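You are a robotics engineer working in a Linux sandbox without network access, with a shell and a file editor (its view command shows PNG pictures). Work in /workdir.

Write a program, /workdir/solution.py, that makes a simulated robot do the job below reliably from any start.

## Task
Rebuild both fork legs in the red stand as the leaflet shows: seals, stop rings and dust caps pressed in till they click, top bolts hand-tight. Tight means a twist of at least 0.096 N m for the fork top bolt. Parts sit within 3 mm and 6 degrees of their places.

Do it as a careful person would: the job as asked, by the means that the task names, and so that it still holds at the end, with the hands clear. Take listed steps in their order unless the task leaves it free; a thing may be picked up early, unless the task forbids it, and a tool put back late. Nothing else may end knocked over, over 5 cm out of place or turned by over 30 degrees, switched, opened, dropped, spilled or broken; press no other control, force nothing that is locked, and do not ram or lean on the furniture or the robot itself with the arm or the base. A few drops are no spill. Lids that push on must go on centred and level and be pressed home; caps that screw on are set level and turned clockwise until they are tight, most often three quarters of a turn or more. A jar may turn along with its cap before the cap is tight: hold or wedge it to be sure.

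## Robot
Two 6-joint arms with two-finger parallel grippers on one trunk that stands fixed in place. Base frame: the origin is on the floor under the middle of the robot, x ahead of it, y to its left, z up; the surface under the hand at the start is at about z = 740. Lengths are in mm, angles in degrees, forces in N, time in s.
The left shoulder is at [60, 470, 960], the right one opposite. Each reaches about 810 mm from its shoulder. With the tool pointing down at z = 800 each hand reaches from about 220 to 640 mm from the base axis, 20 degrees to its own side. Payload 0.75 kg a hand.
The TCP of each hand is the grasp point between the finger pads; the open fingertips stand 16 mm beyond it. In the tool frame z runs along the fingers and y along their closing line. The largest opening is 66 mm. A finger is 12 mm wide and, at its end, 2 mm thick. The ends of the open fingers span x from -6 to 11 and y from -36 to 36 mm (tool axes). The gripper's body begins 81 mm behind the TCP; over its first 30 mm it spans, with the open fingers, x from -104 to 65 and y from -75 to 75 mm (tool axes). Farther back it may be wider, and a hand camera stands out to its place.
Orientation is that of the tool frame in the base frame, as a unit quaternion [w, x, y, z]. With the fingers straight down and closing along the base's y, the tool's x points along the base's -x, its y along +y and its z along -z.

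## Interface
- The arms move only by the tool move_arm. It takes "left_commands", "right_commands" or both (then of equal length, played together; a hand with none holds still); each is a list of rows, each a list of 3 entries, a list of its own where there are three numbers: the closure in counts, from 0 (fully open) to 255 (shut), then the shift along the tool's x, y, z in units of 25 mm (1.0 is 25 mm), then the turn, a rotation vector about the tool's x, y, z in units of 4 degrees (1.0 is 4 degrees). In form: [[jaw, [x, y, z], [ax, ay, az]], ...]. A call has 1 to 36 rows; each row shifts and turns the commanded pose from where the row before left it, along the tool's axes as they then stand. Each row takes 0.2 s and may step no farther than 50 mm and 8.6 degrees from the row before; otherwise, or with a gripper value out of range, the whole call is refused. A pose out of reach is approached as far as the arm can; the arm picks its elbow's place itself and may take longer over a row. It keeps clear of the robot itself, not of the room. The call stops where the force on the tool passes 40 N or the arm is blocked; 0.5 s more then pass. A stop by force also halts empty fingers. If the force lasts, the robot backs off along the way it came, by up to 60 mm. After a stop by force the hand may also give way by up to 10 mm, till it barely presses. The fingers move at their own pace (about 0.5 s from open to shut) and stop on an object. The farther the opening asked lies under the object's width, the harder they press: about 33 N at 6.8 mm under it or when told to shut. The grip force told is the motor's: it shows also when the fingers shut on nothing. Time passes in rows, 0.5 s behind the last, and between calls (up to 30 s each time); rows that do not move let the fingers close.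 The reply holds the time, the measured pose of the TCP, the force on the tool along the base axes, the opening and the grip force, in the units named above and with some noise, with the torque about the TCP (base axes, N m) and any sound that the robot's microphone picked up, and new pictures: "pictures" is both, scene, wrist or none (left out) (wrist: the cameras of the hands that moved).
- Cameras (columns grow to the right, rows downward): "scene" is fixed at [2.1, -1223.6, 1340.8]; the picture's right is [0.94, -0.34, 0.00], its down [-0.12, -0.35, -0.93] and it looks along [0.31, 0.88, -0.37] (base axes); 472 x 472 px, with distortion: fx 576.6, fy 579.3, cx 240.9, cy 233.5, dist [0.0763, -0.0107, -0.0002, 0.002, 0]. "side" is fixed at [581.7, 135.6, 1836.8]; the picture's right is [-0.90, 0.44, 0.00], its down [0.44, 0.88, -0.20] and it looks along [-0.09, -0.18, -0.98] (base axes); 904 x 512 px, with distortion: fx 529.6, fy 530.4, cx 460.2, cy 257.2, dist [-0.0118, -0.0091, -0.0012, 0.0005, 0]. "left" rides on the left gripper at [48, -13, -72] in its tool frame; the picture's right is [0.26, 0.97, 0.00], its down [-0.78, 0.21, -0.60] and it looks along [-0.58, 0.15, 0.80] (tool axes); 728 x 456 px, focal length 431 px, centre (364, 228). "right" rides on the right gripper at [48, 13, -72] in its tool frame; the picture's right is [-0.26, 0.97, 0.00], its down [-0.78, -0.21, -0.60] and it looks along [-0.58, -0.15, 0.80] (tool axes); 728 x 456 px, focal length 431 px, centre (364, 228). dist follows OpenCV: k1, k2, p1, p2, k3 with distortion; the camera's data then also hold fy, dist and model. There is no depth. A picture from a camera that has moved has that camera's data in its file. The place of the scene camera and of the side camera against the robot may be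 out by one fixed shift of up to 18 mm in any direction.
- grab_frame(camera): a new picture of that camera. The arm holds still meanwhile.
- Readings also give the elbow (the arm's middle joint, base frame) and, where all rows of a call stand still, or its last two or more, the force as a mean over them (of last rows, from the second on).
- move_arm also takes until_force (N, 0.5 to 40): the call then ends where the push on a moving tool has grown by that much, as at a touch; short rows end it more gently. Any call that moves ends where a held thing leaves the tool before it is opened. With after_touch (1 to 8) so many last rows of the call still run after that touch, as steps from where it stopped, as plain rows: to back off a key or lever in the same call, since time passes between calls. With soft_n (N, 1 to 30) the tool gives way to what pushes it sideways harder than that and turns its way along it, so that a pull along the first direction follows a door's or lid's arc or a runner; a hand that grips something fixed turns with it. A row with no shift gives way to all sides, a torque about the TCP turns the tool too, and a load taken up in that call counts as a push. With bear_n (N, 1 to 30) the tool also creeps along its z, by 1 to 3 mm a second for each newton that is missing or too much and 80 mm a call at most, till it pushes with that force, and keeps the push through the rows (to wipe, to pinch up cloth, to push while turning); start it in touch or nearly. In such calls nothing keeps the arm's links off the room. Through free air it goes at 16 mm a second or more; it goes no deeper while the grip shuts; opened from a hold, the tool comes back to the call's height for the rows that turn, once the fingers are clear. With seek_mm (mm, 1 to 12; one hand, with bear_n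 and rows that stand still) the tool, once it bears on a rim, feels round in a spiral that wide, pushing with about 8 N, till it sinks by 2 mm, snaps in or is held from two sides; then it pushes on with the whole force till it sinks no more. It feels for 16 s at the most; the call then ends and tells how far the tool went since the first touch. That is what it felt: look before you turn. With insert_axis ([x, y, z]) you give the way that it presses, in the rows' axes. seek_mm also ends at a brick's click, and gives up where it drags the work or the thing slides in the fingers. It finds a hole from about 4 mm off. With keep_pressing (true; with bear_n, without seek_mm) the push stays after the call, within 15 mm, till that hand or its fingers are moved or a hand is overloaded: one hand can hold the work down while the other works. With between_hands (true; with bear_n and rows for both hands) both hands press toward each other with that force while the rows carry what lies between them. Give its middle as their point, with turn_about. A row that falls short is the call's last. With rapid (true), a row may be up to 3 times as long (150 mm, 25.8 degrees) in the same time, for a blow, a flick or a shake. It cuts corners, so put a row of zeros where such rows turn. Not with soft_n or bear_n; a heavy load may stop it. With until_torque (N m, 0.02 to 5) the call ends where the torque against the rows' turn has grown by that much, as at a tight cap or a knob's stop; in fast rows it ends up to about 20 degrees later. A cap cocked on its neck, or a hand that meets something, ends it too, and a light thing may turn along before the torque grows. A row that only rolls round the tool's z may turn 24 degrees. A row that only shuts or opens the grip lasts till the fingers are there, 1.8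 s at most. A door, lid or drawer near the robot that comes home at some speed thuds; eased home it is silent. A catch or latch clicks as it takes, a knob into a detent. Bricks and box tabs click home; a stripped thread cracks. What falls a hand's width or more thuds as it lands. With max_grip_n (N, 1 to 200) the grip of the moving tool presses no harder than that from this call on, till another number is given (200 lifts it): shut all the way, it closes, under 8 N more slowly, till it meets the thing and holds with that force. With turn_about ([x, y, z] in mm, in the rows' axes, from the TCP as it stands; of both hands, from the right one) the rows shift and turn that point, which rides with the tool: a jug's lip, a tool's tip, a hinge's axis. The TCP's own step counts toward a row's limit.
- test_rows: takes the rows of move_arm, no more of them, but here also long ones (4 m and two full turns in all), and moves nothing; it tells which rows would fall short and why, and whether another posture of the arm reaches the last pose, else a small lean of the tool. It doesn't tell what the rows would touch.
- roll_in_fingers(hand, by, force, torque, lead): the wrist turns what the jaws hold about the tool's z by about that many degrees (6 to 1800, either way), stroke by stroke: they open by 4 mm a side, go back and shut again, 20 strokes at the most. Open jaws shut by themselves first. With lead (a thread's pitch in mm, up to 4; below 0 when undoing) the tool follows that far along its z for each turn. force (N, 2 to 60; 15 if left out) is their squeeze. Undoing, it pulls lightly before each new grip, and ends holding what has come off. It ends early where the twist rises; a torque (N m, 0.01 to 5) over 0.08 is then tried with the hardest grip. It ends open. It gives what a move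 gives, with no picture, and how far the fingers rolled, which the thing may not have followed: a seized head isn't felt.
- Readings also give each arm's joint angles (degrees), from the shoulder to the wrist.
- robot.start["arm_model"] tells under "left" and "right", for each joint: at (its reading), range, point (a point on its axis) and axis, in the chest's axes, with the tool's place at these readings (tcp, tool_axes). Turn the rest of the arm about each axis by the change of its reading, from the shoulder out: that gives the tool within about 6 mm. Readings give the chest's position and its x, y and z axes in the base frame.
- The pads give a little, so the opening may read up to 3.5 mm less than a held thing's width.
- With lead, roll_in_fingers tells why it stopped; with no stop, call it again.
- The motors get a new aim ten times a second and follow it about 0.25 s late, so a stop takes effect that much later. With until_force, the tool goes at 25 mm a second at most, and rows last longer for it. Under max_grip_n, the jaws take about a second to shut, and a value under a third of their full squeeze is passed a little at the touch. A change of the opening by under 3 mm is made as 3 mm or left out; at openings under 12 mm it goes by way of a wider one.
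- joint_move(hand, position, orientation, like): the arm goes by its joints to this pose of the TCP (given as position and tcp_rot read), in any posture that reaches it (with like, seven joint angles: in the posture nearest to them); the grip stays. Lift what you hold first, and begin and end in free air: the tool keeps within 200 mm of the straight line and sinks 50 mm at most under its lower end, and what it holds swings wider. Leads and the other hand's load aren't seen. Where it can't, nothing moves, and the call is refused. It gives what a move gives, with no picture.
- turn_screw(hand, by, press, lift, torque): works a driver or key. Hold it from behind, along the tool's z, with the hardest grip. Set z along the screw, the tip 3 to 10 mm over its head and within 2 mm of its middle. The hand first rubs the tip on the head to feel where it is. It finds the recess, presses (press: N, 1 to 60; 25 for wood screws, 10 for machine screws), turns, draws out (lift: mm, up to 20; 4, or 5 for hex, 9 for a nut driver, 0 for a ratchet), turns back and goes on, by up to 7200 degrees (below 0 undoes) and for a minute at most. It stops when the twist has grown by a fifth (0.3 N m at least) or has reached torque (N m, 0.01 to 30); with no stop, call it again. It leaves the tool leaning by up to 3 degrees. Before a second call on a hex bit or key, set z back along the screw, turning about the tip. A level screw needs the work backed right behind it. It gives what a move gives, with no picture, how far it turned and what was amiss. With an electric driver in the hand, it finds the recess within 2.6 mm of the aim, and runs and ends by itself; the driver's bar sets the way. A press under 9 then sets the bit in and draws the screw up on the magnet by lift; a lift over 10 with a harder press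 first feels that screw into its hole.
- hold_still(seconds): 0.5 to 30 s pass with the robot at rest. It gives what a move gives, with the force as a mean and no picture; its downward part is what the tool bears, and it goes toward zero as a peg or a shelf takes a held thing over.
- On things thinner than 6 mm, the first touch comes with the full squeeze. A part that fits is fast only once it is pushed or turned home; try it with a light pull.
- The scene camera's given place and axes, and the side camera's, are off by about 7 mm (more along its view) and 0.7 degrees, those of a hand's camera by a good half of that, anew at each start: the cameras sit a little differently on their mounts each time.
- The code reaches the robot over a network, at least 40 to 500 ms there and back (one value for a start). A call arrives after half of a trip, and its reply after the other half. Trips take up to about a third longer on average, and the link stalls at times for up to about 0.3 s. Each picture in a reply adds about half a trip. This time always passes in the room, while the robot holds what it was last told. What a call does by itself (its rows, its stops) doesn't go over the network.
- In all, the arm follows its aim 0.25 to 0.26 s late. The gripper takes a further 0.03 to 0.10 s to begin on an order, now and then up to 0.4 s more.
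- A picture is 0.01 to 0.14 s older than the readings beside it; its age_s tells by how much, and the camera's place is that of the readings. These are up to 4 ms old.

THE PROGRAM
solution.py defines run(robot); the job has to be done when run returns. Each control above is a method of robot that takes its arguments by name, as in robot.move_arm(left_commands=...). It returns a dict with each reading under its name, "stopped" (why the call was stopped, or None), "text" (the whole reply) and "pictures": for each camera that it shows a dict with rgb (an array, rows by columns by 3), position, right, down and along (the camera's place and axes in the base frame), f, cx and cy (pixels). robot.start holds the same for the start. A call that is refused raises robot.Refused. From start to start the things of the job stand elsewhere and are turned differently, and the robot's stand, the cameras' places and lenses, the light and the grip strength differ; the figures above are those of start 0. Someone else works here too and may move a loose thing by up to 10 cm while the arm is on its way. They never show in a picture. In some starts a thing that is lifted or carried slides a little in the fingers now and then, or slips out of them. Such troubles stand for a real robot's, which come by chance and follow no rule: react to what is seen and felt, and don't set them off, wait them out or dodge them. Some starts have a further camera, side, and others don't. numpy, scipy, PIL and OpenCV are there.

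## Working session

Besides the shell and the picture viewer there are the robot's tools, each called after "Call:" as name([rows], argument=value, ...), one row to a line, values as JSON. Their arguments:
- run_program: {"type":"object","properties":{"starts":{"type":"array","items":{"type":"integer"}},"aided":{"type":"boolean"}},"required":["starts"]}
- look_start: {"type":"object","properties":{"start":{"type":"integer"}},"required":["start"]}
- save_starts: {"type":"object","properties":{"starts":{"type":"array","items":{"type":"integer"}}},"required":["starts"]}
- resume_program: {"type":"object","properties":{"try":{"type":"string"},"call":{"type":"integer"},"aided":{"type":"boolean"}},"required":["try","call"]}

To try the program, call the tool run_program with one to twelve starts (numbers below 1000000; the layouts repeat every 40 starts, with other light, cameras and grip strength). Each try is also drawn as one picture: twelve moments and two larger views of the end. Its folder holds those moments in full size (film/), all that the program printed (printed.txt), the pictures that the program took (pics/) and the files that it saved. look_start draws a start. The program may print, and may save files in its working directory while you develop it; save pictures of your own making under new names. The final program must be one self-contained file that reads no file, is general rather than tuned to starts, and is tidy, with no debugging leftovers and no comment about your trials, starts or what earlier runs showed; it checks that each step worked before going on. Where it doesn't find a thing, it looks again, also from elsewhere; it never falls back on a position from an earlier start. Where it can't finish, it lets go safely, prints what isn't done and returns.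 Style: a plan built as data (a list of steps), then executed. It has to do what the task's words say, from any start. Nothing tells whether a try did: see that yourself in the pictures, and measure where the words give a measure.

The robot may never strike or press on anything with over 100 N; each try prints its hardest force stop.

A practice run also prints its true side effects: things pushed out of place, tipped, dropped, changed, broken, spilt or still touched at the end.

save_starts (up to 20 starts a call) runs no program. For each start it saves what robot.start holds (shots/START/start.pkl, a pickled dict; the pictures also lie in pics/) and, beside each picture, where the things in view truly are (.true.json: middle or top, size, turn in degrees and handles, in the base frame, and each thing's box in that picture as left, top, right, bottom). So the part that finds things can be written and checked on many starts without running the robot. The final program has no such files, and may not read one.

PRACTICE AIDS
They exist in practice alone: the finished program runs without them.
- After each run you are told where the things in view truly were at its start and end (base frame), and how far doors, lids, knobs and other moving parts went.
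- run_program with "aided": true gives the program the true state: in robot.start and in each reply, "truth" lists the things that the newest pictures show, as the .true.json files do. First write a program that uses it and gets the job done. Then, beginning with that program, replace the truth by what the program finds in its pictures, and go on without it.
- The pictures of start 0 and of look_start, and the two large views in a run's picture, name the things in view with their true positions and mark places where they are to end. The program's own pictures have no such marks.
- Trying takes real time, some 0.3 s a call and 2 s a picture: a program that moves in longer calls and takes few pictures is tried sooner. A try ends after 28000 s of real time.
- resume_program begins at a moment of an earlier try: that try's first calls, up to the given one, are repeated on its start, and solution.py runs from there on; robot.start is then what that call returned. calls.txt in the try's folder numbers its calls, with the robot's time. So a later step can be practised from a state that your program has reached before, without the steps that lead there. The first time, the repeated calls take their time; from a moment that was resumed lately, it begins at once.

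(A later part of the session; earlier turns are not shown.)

```bash
cd /workdir; ls; wc -l src/* exp/* tools/*
```

```text
exp
pics
runs
shots
solution.py
src
start0
tools
view
    165 src/10_geometry.py
     76 src/15_shapes.py
     58 src/20_world.py
    223 src/30_arm.py
    186 src/40_vision.py
     18 exp/e1.py
     12 exp/e10.py
     10 exp/e11.py
     13 exp/e12.py
     19 exp/e2.py
     13 exp/e3.py
     14 exp/e4.py
     24 exp/e5.py
     19 exp/e6.py
     18 exp/e7.py
     12 exp/e8.py
     13 exp/e9.py
    159 exp/h.py
      0 tools/__pycache__
     42 tools/armfit.py
      7 tools/build.py
     23 tools/defl.py
     25 tools/defl2.py
     32 tools/defl3.py
     35 tools/dev.py
     51 tools/gauge.py
     89 tools/kin.py
    716 tools/lib.py
     45 tools/meas.py
     12 tools/mont.py
     18 tools/ortho.py
     80 tools/sfm.py
     11 tools/show.py
     14 tools/truths.py
   2252 totalwc: tools/__pycache__: Is a directory
```

```bash
cd /workdir; cat src/10_geometry.py src/15_shapes.py src/20_world.py
```

```text
"""Rebuilds two fork legs with two soft arms and their hand cameras.

Lengths are in mm and angles in degrees. All places are given in the frame of the kit (tray and stand), which is
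found anew at each start, together with the errors of each arm's joint readings and of its camera mount.
"""
import itertools
from dataclasses import dataclass, field

import cv2
import numpy as np
from scipy.spatial import ConvexHull
from scipy.spatial.transform import Rotation

# ---------------------------------------------------------------------------------------------------- geometry

X, Y, Z = np.eye(3)


def unit(v):
    v = np.asarray(v, float)
    return v / (np.linalg.norm(v, axis=-1, keepdims=True) + 1e-12)


def norm(v):
    return np.linalg.norm(v, axis=-1)


def angle_between(a, b):
    return np.degrees(np.arccos(np.clip(np.sum(unit(a) * unit(b), -1), -1, 1)))


def about(axis, degrees):
    """Rotation matrices about the coordinate axis 0, 1 or 2, for one angle or an array of them."""
    a = np.radians(degrees)
    i, j = (axis + 1) % 3, (axis + 2) % 3
    m = np.zeros(np.shape(a) + (3, 3))
    m[..., axis, axis] = 1
    m[..., i, i] = m[..., j, j] = np.cos(a)
    m[..., j, i] = np.sin(a)
    m[..., i, j] = -np.sin(a)
    return m


def turn(vector):
    return cv2.Rodrigues(np.radians(np.asarray(vector, float)))[0]


def turn_vector(matrix):
    return Rotation.from_matrix(matrix).as_rotvec(degrees=True)


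def turn_onto(a, b):
    """The shortest rotation that takes direction a to direction b."""
    return turn(unit(np.cross(a, b)) * angle_between(a, b))


def frame(position=(0, 0, 0), axes=np.eye(3)):
    position, axes = np.asarray(position, float), np.asarray(axes, float)
    m = np.zeros(np.broadcast_shapes(position.shape[:-1], axes.shape[:-2]) + (4, 4))
    m[..., :3, :3], m[..., :3, 3], m[..., 3, 3] = axes, position, 1
    return m


def frame_along(position, axis):
    """A frame whose z is the given axis."""
    z = unit(axis)
    x = unit(np.cross(Y if abs(z[1]) < 0.8 else X, z))
    return frame(position, np.c_[x, np.cross(z, x), z])


def inverse(pose):
    axes = np.swapaxes(pose[..., :3, :3], -1, -2)
    return frame(-(axes @ pose[..., :3, 3:])[..., 0], axes)


def carry(pose, points):
    return np.asarray(points, float) @ np.swapaxes(pose[..., :3, :3], -1, -2) + (
        pose[:3, 3] if pose.ndim == 2 else pose[:, None, :3, 3])


def shifted(pose, by):
    return frame(pose[..., :3, 3] + by, pose[..., :3, :3])


def blend(a, b, share):
    return frame(a[:3, 3] + share * (b[:3, 3] - a[:3, 3]),
                 a[:3, :3] @ turn(share * turn_vector(a[:3, :3].T @ b[:3, :3])))


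def leaning(heading, tilt, roll):
    """Tool axes: the fingers lean from straight down toward a heading; at roll 180 the camera is on top."""
    return about(2, heading) @ about(1, 180 - np.asarray(tilt, float)) @ about(2, roll)


def circle(radius, height=0.0, count=24):
    a = np.arange(count) * 2 * np.pi / count
    return np.c_[radius * np.cos(a), radius * np.sin(a), np.full(count, float(height))]


# ---------------------------------------------------------------------------------------------------- the robot's build

HANDS = ("left", "right")
SIDE = {"left": 1, "right": -1}
SHOULDER = {hand: np.array([60.0, 470 * SIDE[hand], 960]) for hand in HANDS}
UPPER_ARM, FOREARM, WRIST_TO_TCP = np.array([60.0, 0, 300]), 300.0, 199.7
READING_SIGN = {"left": np.array([-1.0, 1, 1, -1, 1, -1]), "right": np.ones(6)}
JOINT_LOW = np.array([-120.0, -95, 16, -165, 14, -168])
JOINT_HIGH = np.array([120.0, 66, 165, 165, 118, 168])
FULL_GAP = 66.0


def forward(q):
    """Tool pose, elbow and wrist for joint angles, from the shoulder."""
    q = np.asarray(q, float)
    upper = about(2, q[..., 0]) @ about(1, q[..., 1])
    fore = upper @ about(1, q[..., 2])
    elbow = upper @ UPPER_ARM
    wrist = elbow + FOREARM * fore[..., 2]
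    axes = fore @ about(2, q[..., 3]) @ about(1, q[..., 4]) @ about(2, q[..., 5])
    return frame(wrist + WRIST_TO_TCP * axes[..., 2], axes), elbow, wrist


def backward(pose):
    """Joint angles (elbow up, wrist bent forward) for tool poses given from the shoulder."""
    axes = pose[..., :3, :3]
    w = pose[..., :3, 3] - WRIST_TO_TCP * axes[..., 2]
    upper, d = norm(UPPER_ARM), norm(w)
    waist = np.degrees(np.arctan2(w[..., 1], w[..., 0]))
    slope = np.degrees(np.arctan2(norm(w[..., :2]), w[..., 2]))
    at_shoulder = np.degrees(np.arccos(np.clip((upper ** 2 + d * d - FOREARM ** 2) / (2 * upper * d), -1, 1)))
    at_wrist = np.degrees(np.arccos(np.clip((FOREARM ** 2 + d * d - upper ** 2) / (2 * FOREARM * d), -1, 1)))
    shoulder = slope - at_shoulder - np.degrees(np.arctan2(UPPER_ARM[0], UPPER_ARM[2]))
    m = np.swapaxes(about(2, waist) @ about(1, slope + at_wrist), -1, -2) @ axes
    return np.stack([waist, shoulder, slope + at_wrist - shoulder,
                     np.degrees(np.arctan2(m[..., 1, 2], m[..., 0, 2])),
                     np.degrees(np.arccos(np.clip(m[..., 2, 2], -1, 1))),
                     np.degrees(np.arctan2(m[..., 2, 1], -m[..., 2, 0]))], -1)


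def joint_room(q):
    """How many degrees the tightest joint has left; below 0 the pose is out of reach."""
    return np.minimum(q - JOINT_LOW, JOINT_HIGH - q).min(-1)


def jacobian(q):
    """Shift (mm) and turn (degrees) of the tool for a degree of each joint."""
    poses = forward(np.vstack([q, q + 1e-3 * np.eye(6)]))[0]
    return 1e3 * np.c_[poses[1:, :3, 3] - poses[0, :3, 3], turn_vector(poses[1:, :3, :3] @ poses[0, :3, :3].T)].T


def finger_balls(gap):
    """Balls (x, y, z, radius) on the faces of both fingers, in the tool frame."""
    tip = np.array([[-1.3, 0, 15.8], [8.5, 0, 15.8], [8.5, 2.2, 15.8], [-1.3, 2.2, 15.8]])
    root = np.array([[-24.0, 6, -47], [24, 6, -47], [21, 27, -47], [-21, 27, -47]])
    rings = [tip + (root - tip) * share for share in (0, 0.08, 0.17, 0.3, 0.45, 0.62, 0.8, 1)]
    one = np.vstack(rings + [(ring + np.roll(ring, 1, 0)) / 2 for ring in rings[3:]])
    one = np.vstack([np.c_[one, np.zeros(len(one))], [[x, 16, -56, 12] for x in (-16, 0, 17)]]) + [0, gap / 2, 0, 0]
    return np.vstack([one, one * [1, -1, 1, 1]])


BODY_BALLS = np.array(
    [[x, y, -87, 14] for x in (-9, 9) for y in range(-63, 64, 21)]
    + [[x, y, z, 13] for x, z in ((-32, -91), (-52, -98), (-72, -102), (-93, -106), (-102, -112)) for y in (-12, 12)]
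    + [[x, y, z, 13] for x, z in ((30, -90), (48, -83), (52, -100), (32, -112)) for y in (-18, 0, 18)]
    + [[0, 0, z, 34] for z in (-125, -155, -185, -205)], float)
# ---------------------------------------------------------------------------------------------------- turned shapes

def line_points(a, b, spacing):
    a, b = np.asarray(a, float), np.asarray(b, float)
    count = max(2, int(norm(b - a) / spacing))
    return a + (b - a) * ((np.arange(count) + 0.5) / count)[:, None], np.tile(unit(b - a), (count, 1))


def joined(pieces):
    return np.vstack([p for p, _ in pieces]), np.vstack([t for _, t in pieces])


class Shape:
    """A body of revolution about z. Its profile lists (radius, height, whether that circle shows as an edge)."""
    CELL = 0.2

    def __init__(self, *profile):
        self.profile = np.array(profile, float)
        self.radius, self.bottom, self.top = self.profile[:, 0].max(), self.profile[:, 1].min(), self.profile[:, 1].max()
        self.length = self.top - self.bottom
        self.spacing = max(1.2, self.length / 60)
        corners = np.rint((self.profile[:, :2] - [0, self.bottom]) / self.CELL).astype(np.int32) + [0, 4]
        solid = np.zeros((corners[:, 1].max() + 5, corners[:, 0].max() + 5), np.uint8)
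        self.solid = cv2.erode(cv2.fillPoly(solid, [corners], 1), np.ones((5, 5), np.uint8)) > 0

    def hides(self, eye, points):
        """Whether the body lies between the eye and each point, all in the body's frame."""
        way = eye - points
        square, mixed = (way[:, :2] ** 2).sum(1) + 1e-9, (way[:, :2] * points[:, :2]).sum(1)
        root = np.sqrt(np.maximum(mixed ** 2 - square * ((points[:, :2] ** 2).sum(1) - self.radius ** 2), 0))
        ends = np.sort((np.array([self.bottom, self.top]) - points[:, 2:]) / (way[:, 2:] + 1e-9), 1)
        enter = np.maximum(np.maximum((-mixed - root) / square, ends[:, 0]), 0)
        leave = np.minimum(np.minimum((root - mixed) / square, ends[:, 1]), 1)
        hidden = leave > enter
        t = enter[hidden, None] + (leave - enter)[hidden, None] * np.linspace(0.01, 1, 28) ** 1.5
        p = points[hidden, None] + t[..., None] * way[hidden, None]
        rows = np.clip(np.rint((p[..., 2] - self.bottom) / self.CELL).astype(int) + 4, 0, len(self.solid) - 1)
        columns = np.minimum(np.rint(norm(p[..., :2]) / self.CELL).astype(int), self.solid.shape[1] - 1)
        hidden[hidden] = self.solid[rows, columns].any(1)
        return hidden

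    def edges(self, eye):
        """Points and tangents of the circles and outlines that the body itself does not hide from the eye."""
        pieces = []
        for (r, z, shown), (next_r, next_z, _) in zip(self.profile, np.roll(self.profile, -1, 0)):
            if shown:
                points = circle(r, z, 64)
                pieces.append((points, np.cross(Z, points) / r))
            if next_z - z > 1.6 and r > 0:
                cosine = (r + (next_r - r) / (next_z - z) * (eye[2] - z)) / (norm(eye[:2]) + 1e-9)
                for side in (-1, 1) if abs(cosine) < 0.97 else ():
                    out = about(2, side * np.degrees(np.arccos(cosine))) @ unit(eye * [1, 1, 0])
                    pieces.append(line_points(r * out + Z * z, next_r * out + Z * next_z, self.spacing))
        points, tangents = joined(pieces)
        clear = ~self.hides(eye, points)
        return points[clear], tangents[clear]


SHAPES = {
    "leg": Shape((13.3, 900, 0), (19, 900, 0), (19, 918, 0), (24, 933, 1), (24, 960.2, 1), (23.3, 961, 0),
                 (20, 961, 1), (19, 959.5, 0), (19, 939.5, 0), (13.3, 939.5, 0)),
    "driver": Shape((0, -30, 0), (17.7, -30, 1), (17.7, 18, 0), (21, 18, 1), (21, 28.5, 1), (19.25, 30, 1), (0, 30, 0)),
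    "washer": Shape((13.9, -0.8, 0), (18, -0.8, 0), (18, 0.8, 1), (13.9, 0.8, 1)),
    "seal": Shape((13.4, -5, 1), (18.5, -5, 1), (18.5, 5, 1), (14.45, 5, 1), (13.4, 3, 0)),
    "ring": Shape((16.9, -0.6, 0), (17.95, -0.6, 0), (17.95, 0, 1), (16.9, 0, 1)),
    "tube": Shape((11, -130, 0), (12.2, -130, 1), (13, -128.8, 0), (13.05, -127, 1), (13.05, -111, 1), (13, -111, 0),
                  (13, 129.3, 1), (12.2, 130, 0), (11.05, 130, 1)),
    "cap": Shape((13.5, -8.5, 1), (17.6, -8.5, 1), (18.3, -7.5, 0), (18.3, -2.5, 0), (22.5, -2.5, 1), (22.5, 3.3, 1),
                 (16, 8.5, 1), (13.5, 8.5, 1)),
    "damper": Shape((0, -50, 0), (6.1, -50, 1), (6.1, 38, 0), (10.2, 38, 1), (10.3, 41.5, 1), (10.3, 46.5, 1),
                    (10, 50, 1), (0, 50, 0)),
    "spring": Shape((7, -60, 0), (9.5, -60, 1), (9.5, 60, 1), (7, 60, 1)),
    "spacer": Shape((7.2, -13, 1), (10, -13, 1), (10, 13, 1), (7.1, 13, 1)),
    "bolt": Shape((0, -12.5, 0), (10.3, -12.5, 1), (10.3, -1, 0), (13, -1, 1), (13, 2, 1), (9.5, 2, 0), (9.5, 12.5, 0),
                  (0, 12.5, 0)),
}
# ---------------------------------------------------------------------------------------------------- the kit

TABLE, TRAY, RIM = 740.0, 749.0, 961.0
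TRAY_LOW, TRAY_HIGH = np.array([290.0, -380]), np.array([600.0, 380])
LEG = {hand: np.array([465.0, 60 * SIDE[hand], 0]) for hand in HANDS}
FIXED_BOXES = {
    "table": ((150, -1000, 600), (1300, 1000, TABLE)),
    "tray": ((290, -380, 700), (600, 380, TRAY)),
    "left rim": ((290, 380, 700), (600, 390, 767)),
    "right rim": ((290, -390, 700), (600, -380, 767)),
    "plate": ((400, -100, 700), (530, 100, 761)),
    "clamp": ((440, -98, 700), (490, 98, 800)),
    "lugs": ((420, -78, 700), (510, 78, 915)),
    "leaflet": ((655, -170, 700), (850, 170, 930)),
}


def floor_at(xy):
    return TRAY if np.all(xy[:2] > TRAY_LOW) and np.all(xy[:2] < TRAY_HIGH) else TABLE


class Room:
    """What the arms have to keep clear of: named boxes, cylinders and sets of balls."""

    def __init__(self):
        self.boxes = {name: np.array(box, float) for name, box in FIXED_BOXES.items()}
        self.cylinders = {}
        for hand in HANDS:
            self.put(hand + " leg", LEG[hand] + Z * (RIM - 100), Z, 24, 200)
        self.put_robot(np.zeros(3))

    def put_robot(self, origin):
        self.boxes["platform"] = origin + np.array([[-300.0, -640, 0], [180, 640, 828]])
        for hand in HANDS:
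            self.put(hand + " foot", origin + SHOULDER[hand] - Z * 100, Z, 100, 80)

    def put(self, name, centre, axis, radius, length):
        self.cylinders[name] = np.r_[centre, unit(axis), radius, length / 2]

    def distance(self, points, skip=()):
        """Distance of each point from the nearest thing."""
        flat = points.reshape(-1, 3).astype(np.float32)
        nearest = np.full(len(flat), 1e3, np.float32)
        for name, box in self.boxes.items():
            if name not in skip:
                d = np.maximum(box[0] - flat, flat - box[1]).astype(np.float32)
                nearest = np.minimum(nearest, norm(np.maximum(d, 0)) + np.minimum(d.max(1), 0))
        table = np.array([c for name, c in self.cylinders.items() if name not in skip], np.float32)
        near = flat[:, 2] < (table[:, 2] + np.abs(table[:, 5]) * table[:, 7] + table[:, 6]).max() + 90
        p, centre, axis = flat[near] - np.float32(Z * 800), table[:, :3] - np.float32(Z * 800), table[:, 3:6]
        along = p @ axis.T - (centre * axis).sum(1)
        square = (p * p).sum(1)[:, None] - 2 * p @ centre.T + (centre * centre).sum(1)
        out = np.sqrt(np.maximum(square - along * along, 0)) - table[:, 6]
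        over = np.abs(along) - table[:, 7]
        d = np.hypot(np.maximum(out, 0), np.maximum(over, 0)) + np.minimum(np.maximum(out, over), 0)
        nearest[near] = np.minimum(nearest[near], d.min(1))
        nearest[~near] = np.minimum(nearest[~near], 90)
        return nearest.reshape(points.shape[:-1])
```

```bash
cd /workdir; cat src/30_arm.py src/40_vision.py
```

```text
# ---------------------------------------------------------------------------------------------------- moving an arm

USUAL_PLAY = np.array([0.16, 0.9, 0.25, 0.12, 0.17, 0.1])
USUAL_SAG = np.array([0, -0.4, -0.2, 0, -0.15, 0])
STIFFNESS = np.array([0.75, 4.6, 4.0, 0.55, 0.9, 0.2])
TRAVEL_ROOM = 16.0


class Trouble(Exception):
    """A step went wrong; it is tried again from a fresh look."""


def read_pose(reply, hand):
    w, x, y, z = reply[hand + "_tcp_rot"]
    return frame(np.array(reply[hand + "_position"]) - SHOULDER[hand], Rotation.from_quat([x, y, z, w]).as_matrix())


class Arm:
    """One arm. Joint angles q are as read; the true pose in the kit's frame follows from offsets and base."""

    def __init__(self, robot, hand, room):
        self.robot, self.hand, self.room = robot, hand, room
        self.other = None
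        self.base = SHOULDER[hand].copy()
        self.offsets = np.zeros(6)
        self.sag, self.slack, self.heading = USUAL_SAG.copy(), USUAL_PLAY.copy(), np.zeros(6)
        self.jaw = 0
        self.load = np.zeros((0, 4))
        self.random = np.random.default_rng(1)
        self.take_in(robot.start)
        self.command = read_pose(robot.start, hand)

    def take_in(self, reply):
        """Joins the coarse joint readings with the finer reading of the tool's place."""
        self.reply = reply
        self.gap = reply[self.hand + "_finger_gap"]
        q = np.array(reply[self.hand + "_joint angles"])[[0, 1, 3, 4, 5, 6]] * READING_SIGN[self.hand]
        told, model = read_pose(reply, self.hand), forward(q)[0]
        weight = np.array([0.6, 0.6, 0.6, 1, 1, 1])
        miss = np.r_[told[:3, 3] - model[:3, 3], turn_vector(told[:3, :3] @ model[:3, :3].T)]
        self.q = q + np.linalg.lstsq(np.vstack([jacobian(q) * weight[:, None], np.eye(6)]),
                                     np.r_[miss * weight, np.zeros(6)], rcond=None)[0]

    def pose_at(self, q):
        return shifted(forward(q + self.offsets)[0], self.base)

    @property
    def pose(self):
        return self.pose_at(self.q)

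    def joints_for(self, pose):
        return backward(shifted(pose, -self.base)) - self.offsets

    # -- keeping clear

    def balls(self, q, gap=None, load=None):
        """Centres and radii of balls that cover fingers, hand, load and arm, for rows of joint angles."""
        pose, elbow, wrist = forward(np.atleast_2d(q) + self.offsets)
        hand = np.vstack([finger_balls(self.gap if gap is None else gap), self.load if load is None else load,
                          BODY_BALLS])
        share = np.linspace(0, 1, 7)[None, :, None]
        links = np.concatenate([elbow[:, None] + share * (wrist - elbow)[:, None], share[:, 2:] * elbow[:, None]], 1)
        return (np.concatenate([carry(pose, hand[:, :3]), links], 1) + self.base,
                np.r_[hand[:, 3], np.full(7, 38.0), np.full(5, 50.0)])

    def clearance(self, q, skip=(), gap=None, load=None):
        """The room that each ball has."""
        centres, radii = self.balls(q, gap, load)
        room = self.room.distance(centres, skip) - radii
        theirs, their_radii = self.other.balls(self.other.q)
        big, their_big = radii > 5, their_radii > 5
        apart = norm(centres[:, big, None] - theirs[0, their_big]) - radii[big, None] - their_radii[their_big]
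        room[:, big] = np.minimum(room[:, big], apart.min(2) - 25)
        return room

    def free_between(self, a, b, need):
        steps = int(np.ceil((np.abs(b - a) * [1, 1, 0.8, 0.4, 0.5, 0.3]).sum() / 1.6)) + 2
        path = np.linspace(a, b, steps)
        return all(self.clearance(part).min() >= need for part in (path[::5], path) if len(part))

    def route(self, goal):
        """Joint waypoints to the goal: straight, by way of a lift, or by two growing random trees."""
        start = self.q
        need = min(TRAVEL_ROOM, self.clearance(np.array([start, goal])).min() - 1.5)
        if self.free_between(start, goal, need):
            return [goal]
        trees = [[(end, None)] for end in (start, goal)]
        for tree in trees:
            for up, back in ((40, 0), (100, 20), (180, 50), (260, 90), (330, 130)):
                pose = self.pose_at(tree[0][0])
                q = self.joints_for(shifted(pose, Z * up - back * unit((pose[:3, 3] - self.base) * [1, 1, 0])))
                if joint_room(q) < 0 or not self.free_between(tree[-1][0], q, need):
                    break
                tree.append((q, len(tree) - 1))
        pairs = sorted(itertools.product(range(len(trees[0])), range(len(trees[1]))), key=sum)[1:]
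        for attempt in range(600):
            for i, j in pairs:
                if self.free_between(trees[0][i][0], trees[1][j][0], need):
                    return self.shortened(self.branch(trees[0], i)[::-1] + self.branch(trees[1], j), need)
            side = attempt % 2
            q = start + (goal - start) * self.random.uniform(0, 1, 6) + self.random.normal(0, 25, 6) - [0, 15, 0, 0, 0, 0]
            q = np.clip(q, JOINT_LOW, JOINT_HIGH)
            nearest = [int(np.argmin([np.abs(node - q).sum() for node, _ in tree])) for tree in trees]
            origin, pairs = trees[side][nearest[side]][0], []
            q = origin + (q - origin) * self.random.choice([0.15, 0.4, 1])
            if self.free_between(origin, q, need):
                trees[side].append((q, nearest[side]))
                nearest[side] = len(trees[side]) - 1
                pairs = [tuple(nearest)]
        raise Trouble("no free way for the %s arm" % self.hand)

    @staticmethod
    def branch(tree, index):
        nodes = []
        while index is not None:
            node, index = tree[index]
            nodes.append(node)
        return nodes

    def shortened(self, nodes, need):
        path, i = [], 0
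        while i < len(nodes) - 1:
            i = next(j for j in range(len(nodes) - 1, i, -1) if j == i + 1 or self.free_between(nodes[i], nodes[j], need))
            path.append(nodes[i])
        return path

    # -- commands

    def play(self, aims, jaws=None, **options):
        """Sends joint aims as rows and keeps track of the commanded pose. Gives the reason of a stop, if any."""
        rows, poses, pose = [], [], self.command
        for k, goal in enumerate(forward(np.array(aims))[0]):
            spin = turn_vector(pose[:3, :3].T @ goal[:3, :3])
            count = int(max(norm(goal[:3, 3] - pose[:3, 3]) / 49, norm(spin) / 8.5)) + 1
            step = (goal[:3, 3] - pose[:3, 3]) / count
            self.jaw = self.jaw if jaws is None else jaws[k]
            for _ in range(count):
                rows.append([int(self.jaw), (step @ pose[:3, :3] / 25).tolist(), (spin / count / 4).tolist()])
                pose = frame(pose[:3, 3] + step, pose[:3, :3] @ turn(spin / count))
                poses.append(pose)
        for first in range(0, len(rows), 36):
            reply = self.robot.move_arm(**{self.hand + "_commands": rows[first:first + 36]}, **options)
            self.take_in(reply)
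            self.other.take_in(reply)
            self.command = poses[first:first + 36][-1]
            if reply["stopped"] or "bear_n" in options:
                self.command = read_pose(reply, self.hand)
                return reply["stopped"]
        return None

    @property
    def aim(self):
        return backward(self.command)

    def follow(self, path, **options):
        """Leads the joints along a path. Each aim runs ahead by the slack that friction leaves, and by the sag."""
        start = self.q
        moves = np.diff(np.vstack([start, path]), axis=0)
        ways = np.sign(moves) * (np.abs(moves) * len(path) > 0.02)
        aims = list(path + self.sag + ways * self.slack)
        aims[-1] += 0.4 * self.slack * [0, ways[-1, 1] == 0, 0, 0, 0, 0]
        stopped = self.play([(self.aim + aims[0]) / 2] + aims + [aims[-1]] * 2 + [path[-1] + self.sag], **options)
        way = ways[-1]
        short = (path[-1] - self.q) * np.abs(way)
        short += 0.04 * way * ((self.q - start) * way < 0.015)
        if not stopped:
            reverse = (way * self.heading < 0) & (np.abs(path[-1] - start) < 2)
            self.slack = np.clip(self.slack + 0.3 * short * way * reverse, 0.6 * USUAL_PLAY, 1.7 * USUAL_PLAY)
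            self.sag = self.sag + np.clip(np.where(reverse, 0.4, 0.7) * short, -0.7, 0.7)
        self.heading = np.where(way == 0, self.heading, way)
        return stopped

    def travel(self, goal):
        """Goes to joint angles through free air."""
        drift = 0.6 * (self.sag - USUAL_SAG)
        self.command, self.sag = forward(self.aim - drift)[0], self.sag - drift
        path = [self.q]
        for q in self.route(goal):
            poses = forward(np.linspace(path[-1], q, 30))[0]
            pace = np.maximum(norm(np.diff(poses[:, :3, 3], axis=0)) / 42,
                              norm(turn_vector(np.swapaxes(poses[:-1, :3, :3], 1, 2) @ poses[1:, :3, :3])) / 8.0)
            path += list(np.linspace(path[-1], q, int(29 * pace.max()) + 2)[1:])
        stopped = self.follow(np.array(path[1:-1] + [goal + share * (path[-2] - goal) for share in (0.4, 0.1, 0)]))
        if stopped:
            raise Trouble("the %s arm was stopped: %s" % (self.hand, stopped))

    def glide(self, goal, pace=8.0, **options):
        """Goes straight to a pose, at so many mm a row."""
        start = self.pose
        count = int(max(norm(goal[:3, 3] - start[:3, 3]) / pace,
                        norm(turn_vector(start[:3, :3].T @ goal[:3, :3])) / 5)) + 1
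        shares = np.r_[np.arange(1, count), count - 0.3, count] / count
        return self.follow(self.joints_for(np.array([blend(start, goal, share) for share in shares])), **options)

    def settle(self, goal, point=np.zeros(3), within=0.5, height=1.0, lean=0.7, tries=12):
        """Nudges as few joints as will do till a point of the tool is where the goal pose has it."""
        for _ in range(tries):
            pose = self.pose
            miss = np.r_[carry(goal, point) - carry(pose, point), turn_vector(goal[:3, :3] @ pose[:3, :3].T)]
            if norm(miss[:2]) < within and abs(miss[2]) < height and norm(miss[3:]) < lean:
                return True
            moves = jacobian(self.q + self.offsets)
            moves[:3] += np.cross(np.radians(moves[3:].T), pose[:3, :3] @ point).T
            weight = 1 / np.array([within, within, height, lean, lean, lean])
            best = None
            for used in itertools.product((0, 1), repeat=6):
                m = moves * weight[:, None] * used
                change = np.linalg.solve(m.T @ m + np.eye(6), m.T @ (miss * weight))
                cost = ((m @ change - miss * weight) ** 2).sum() + change @ change + (0.04 * norm(m.T)) @ (0.04 * norm(m.T))
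                best = (cost, change) if best is None or cost < best[0] else best
            if self.follow(self.q + best[1][None]):
                break
        return False

    def give(self, point, force):
        """How far the joints give way to a force that the tool exerts at a point."""
        lever = self.pose[:3, :3] @ point
        moves = jacobian(self.q + self.offsets)
        return (np.degrees(moves[:3].T @ force) + moves[3:].T @ np.cross(lever, force)) / 1000 / STIFFNESS

    def set_gap(self, gap, rows=1, **options):
        self.jaw = int(np.clip(round(255 * (1 - gap / FULL_GAP)), 0, 255))
        self.play([self.aim] * rows, **options)
# ---------------------------------------------------------------------------------------------------- pictures

NOMINAL_MOUNT = {
    hand: frame([48.3, -12.7 * s, -72.6], Rotation.from_matrix(
        [[0.256 * s, -0.7757, -0.5768], [0.9667, 0.2054 * s, 0.1529 * s], [0, -0.5967, 0.8024]]).as_matrix())
    for hand, s in SIDE.items()}
FINGER_HULL = ConvexHull(
    [[-1.3, -0.1, 15.8], [8.5, -0.1, 15.8], [8.5, 2.2, 15.8], [-1.3, 2.2, 15.8], [-17.8, 4.5, -30], [15.7, 3.5, -20],
     [15.7, 17.7, -20], [-15, 21, -30]] + [[x, y, z] for x, z in ((-27, -52), (24, -42), (28, -52)) for y in (4, 27)]
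).equations
HAND_HULL = ConvexHull([[x, y, z] for x, w, z in ((-30, 75, -60), (30, 75, -60), (-115, 22, -95), (65, 30, -72),
                                                 (-115, 22, -120), (65, 30, -120), (-35, 35, -230), (35, 35, -230))
                        for y in (-w, w)]).equations


def crosses(hull, eye, points, margin):
    """Whether the line from the eye to each point passes through a convex body, grown by a margin."""
    start = hull[:, :3] @ eye + hull[:, 3] - margin
    rate = (points - eye) @ hull[:, :3].T
    with np.errstate(divide="ignore", invalid="ignore"):
        t = -start / rate
    return np.where(rate < 0, t, 0).max(1, initial=0) < np.where(rate >= 0, t, 1).min(1, initial=1)


def told_camera(picture):
    axes = np.c_[picture["right"], picture["down"], picture["along"]]
    return frame(picture["position"], Rotation.from_matrix(axes).as_matrix())


class View:
    """One picture of a hand camera, with the posture of both arms at that moment."""

    def __init__(self, arm, picture):
        self.arm, self.q, self.gap = arm, arm.q.copy(), arm.gap
        self.other_q, self.other_gap = arm.other.q.copy(), arm.other.gap
        self.rgb, self.focal = picture["rgb"], picture["f"]
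        self.middle = np.array([picture["cx"], picture["cy"]], float) - 0.5
        self.image = cv2.GaussianBlur(np.sqrt(self.rgb.astype(np.float32)), (0, 0), 0.7)
        self.camera = arm.pose @ arm.mount

    @property
    def tool(self):
        return self.camera @ inverse(self.arm.mount)

    def pixels(self, seen):
        """Pixels of points that are given in the camera's frame."""
        return self.middle + self.focal * seen[..., :2] / np.maximum(seen[..., 2:], 1.0)

    def project(self, points):
        return self.pixels(carry(inverse(self.camera), points))

    def rays(self, pixels):
        flat = (np.atleast_2d(pixels) - self.middle) / self.focal
        return unit(np.c_[flat, np.ones(len(flat))] @ self.camera[:3, :3].T)

    def in_frame(self, points, border=5):
        seen = carry(inverse(self.camera), points)
        uv = self.pixels(seen)
        return (seen[:, 2] > 12) & np.all(uv > border, 1) & np.all(uv < np.array(self.rgb.shape[1::-1]) - border, 1)

    def shows(self, points, bodies=(), margin=0.8):
        """Which points are in the picture and hidden neither by a hand nor by one of the bodies (shape, pose)."""
        clear, eye = self.in_frame(points), self.camera[:3, 3]
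        for tool, gap, own in ((self.tool, self.gap, True), (self.arm.other.pose_at(self.other_q), self.other_gap, False)):
            local, origin = carry(inverse(tool), points[clear]), carry(inverse(tool), eye)
            hidden = np.zeros(len(local), bool) if own else crosses(HAND_HULL, origin, local, 3)
            for mirror in ([1, 1, 1], [1, -1, 1]):
                hidden |= crosses(FINGER_HULL, origin * mirror - Y * gap / 2, local * mirror - Y * gap / 2, margin)
            clear[clear] = ~hidden
        for shape, pose in bodies:
            clear[clear] = ~shape.hides(carry(inverse(pose), eye), carry(inverse(pose), points[clear]))
        return clear


def sample(image, pixels):
    flat = np.asarray(pixels, np.float32).reshape(-1, 2)
    rows = max(1, -(-len(flat) // 4096))
    padded = np.resize(flat, (rows * 4096, 2)).reshape(rows, 4096, 2) if rows > 1 else flat[None]
    values = cv2.remap(image, padded, None, cv2.INTER_LINEAR, borderMode=cv2.BORDER_REPLICATE)
    return values.reshape((-1,) + image.shape[2:])[:len(flat)].reshape(np.shape(pixels)[:-1] + image.shape[2:])


# ---------------------------------------------------------------------------------------------------- fitting edges

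EDGE_STEP = 0.5
FAINT_EDGE = 0.3


class Edges:
    """Edge points of a model in one view. place(x) gives the model's frame in the camera's for parameters x."""

    def __init__(self, view, points, tangents, place):
        self.view, self.points, self.tangents, self.place = view, points, tangents, place

    def measure(self, x, reach):
        """Normal shift of each point per parameter, and the edge strength along its normal."""
        view, pose = self.view, self.place(x)
        uv = view.pixels(carry(pose, self.points))
        along = unit(view.pixels(carry(pose, self.points + 0.01 * self.tangents)) - uv)
        normal = along[:, ::-1] * [1, -1]
        nudged = np.array([self.place(x + 0.01 * e) for e in np.eye(len(x))])
        rates = 100 * ((view.pixels(carry(nudged, self.points)) - uv) * normal).sum(-1).T
        offsets = np.arange(-reach - 1, reach + 1.1, EDGE_STEP)
        line = uv[:, None] + offsets[:, None] * normal[:, None]
        colours = sum(sample(view.image, line + k * along[:, None]) for k in (-1.2, 0, 1.2)) / 3
        return rates, norm(colours[:, 4:] - colours[:, :-4])


def edge_peaks(strength):
    """Where along each normal the strength has a peak, in steps, and how trustworthy that peak is."""
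    before, here, after = np.roll(strength, 1, 1), strength, np.roll(strength, -1, 1)
    peak = (here >= before) & (here > after) & (here > FAINT_EDGE)
    peak[:, [0, -1]] = False
    place = np.arange(strength.shape[1]) + 0.5 * (before - after) / np.minimum(before - 2 * here + after, -1e-6)
    return place, peak * here / (here + 1.0)


def search_edges(rates, trust, centre, spread, random):
    """The change of the parameters that lays most model points on edges, by a narrowing random search."""
    picked = np.linspace(0, len(rates) - 1, min(len(rates), 300)).astype(int)
    rates, trust, middle = rates[picked].astype(np.float32), trust[picked].astype(np.float32), trust.shape[1] // 2
    rows = np.arange(len(rates)) * trust.shape[1]
    stiffness = (rates * spread).T @ (rates * spread) / len(rates)
    trials = np.vstack([np.zeros(len(spread)), centre + spread * random.normal(size=(3000, len(spread)))])
    width = np.sqrt(np.trace(stiffness))
    for keep in (60, 30, 12, 4, 1):
        width = max(width / 2.2, 0.8)
        steps = np.arange(-int(3 * width / EDGE_STEP), int(3 * width / EDGE_STEP) + 1)
        table = np.max([np.roll(trust, k, 1) * np.exp(-0.5 * (k * EDGE_STEP / width) ** 2) for k in steps], 0)
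        table[:, [0, -1]] = 0
        index = np.clip(np.rint(trials.astype(np.float32) @ rates.T / EDGE_STEP).astype(int) + middle, 0, 2 * middle)
        score = table.ravel()[index + rows].mean(1) - 0.004 * (((trials - centre) / spread) ** 2).sum(1)
        best = trials[np.argsort(-score)[:keep]]
        scatter = np.linalg.cholesky(np.linalg.inv(stiffness * 4 / width ** 2 + 4 * np.eye(len(spread))))
        trials = np.vstack([best, np.repeat(best, 1200 // keep, 0)
                            + spread * (random.normal(size=(1200 // keep * keep, len(spread))) @ scatter.T)])
    return best[0]


def fit_edges(model, spread, reaches=(12, 4, 2), start=None):
    """Fits parameters (0 give or take spread) so that the edges of model(x) meet those in the pictures.

    Gives the parameters, the share of model points that met an edge, and their number.
    """
    spread, random = np.asarray(spread, float), np.random.default_rng(0)
    x = np.zeros(len(spread)) if start is None else np.array(start, float)
    for reach in reaches:
        measured = [edges.measure(x, reach) for edges in model(x) if len(edges.points)]
        if sum(len(rates) for rates, _ in measured) < 12:
            return x, 0.0, 0
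        rates = np.vstack([m[0] for m in measured])
        place, trust = edge_peaks(np.vstack([m[1] for m in measured]))
        place = (place - place.shape[1] // 2) * EDGE_STEP
        change = search_edges(rates, trust, -x, spread, random) if reach > 4 else np.zeros(len(x))
        for window in (min(reach / 2, 1.8), 1.0, 0.7, 0.7):
            apart = place - (rates @ change)[:, None]
            weight = trust / (1 + (apart / window) ** 2) ** 2
            pick = (np.arange(len(rates)), weight.argmax(1))
            w = weight[pick] * min(1.0, 300 / len(rates)) ** 0.5 / 0.5
            change = np.linalg.solve((rates.T * w) @ rates + np.diag(spread ** -2.0),
                                     rates.T @ (w * place[pick]) - x / spread ** 2)
        x = x + change
    met = (trust[pick] > 0) & (np.abs(apart[pick]) < 1.0)
    return x, met.mean(), int(met.sum())


def nudge(x):
    return frame(x[:3], turn(x[3:6]))


def fit_body(views, shape, pose, spread, pivot=None, others=(), reaches=(12, 4, 2), stretch=np.eye(3)):
    """Refines a body's pose. It may shift and turn by about spread along the axes of the pivot frame."""
    pivot = frame(pose[:3, 3]) if pivot is None else pivot
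    local = inverse(pivot) @ pose

    def model(x):
        body = pivot @ nudge(x) @ local
        for view in views:
            points, tangents = shape.edges(carry(inverse(body), view.camera[:3, 3]))
            points = points @ stretch
            clear = view.shows(carry(body, points), others)
            ahead = inverse(view.camera) @ pivot
            yield Edges(view, points[clear], tangents[clear], lambda y, ahead=ahead: ahead @ nudge(y) @ local)

    x, share, count = fit_edges(model, spread, reaches)
    return pivot @ nudge(x) @ local, share, count
```

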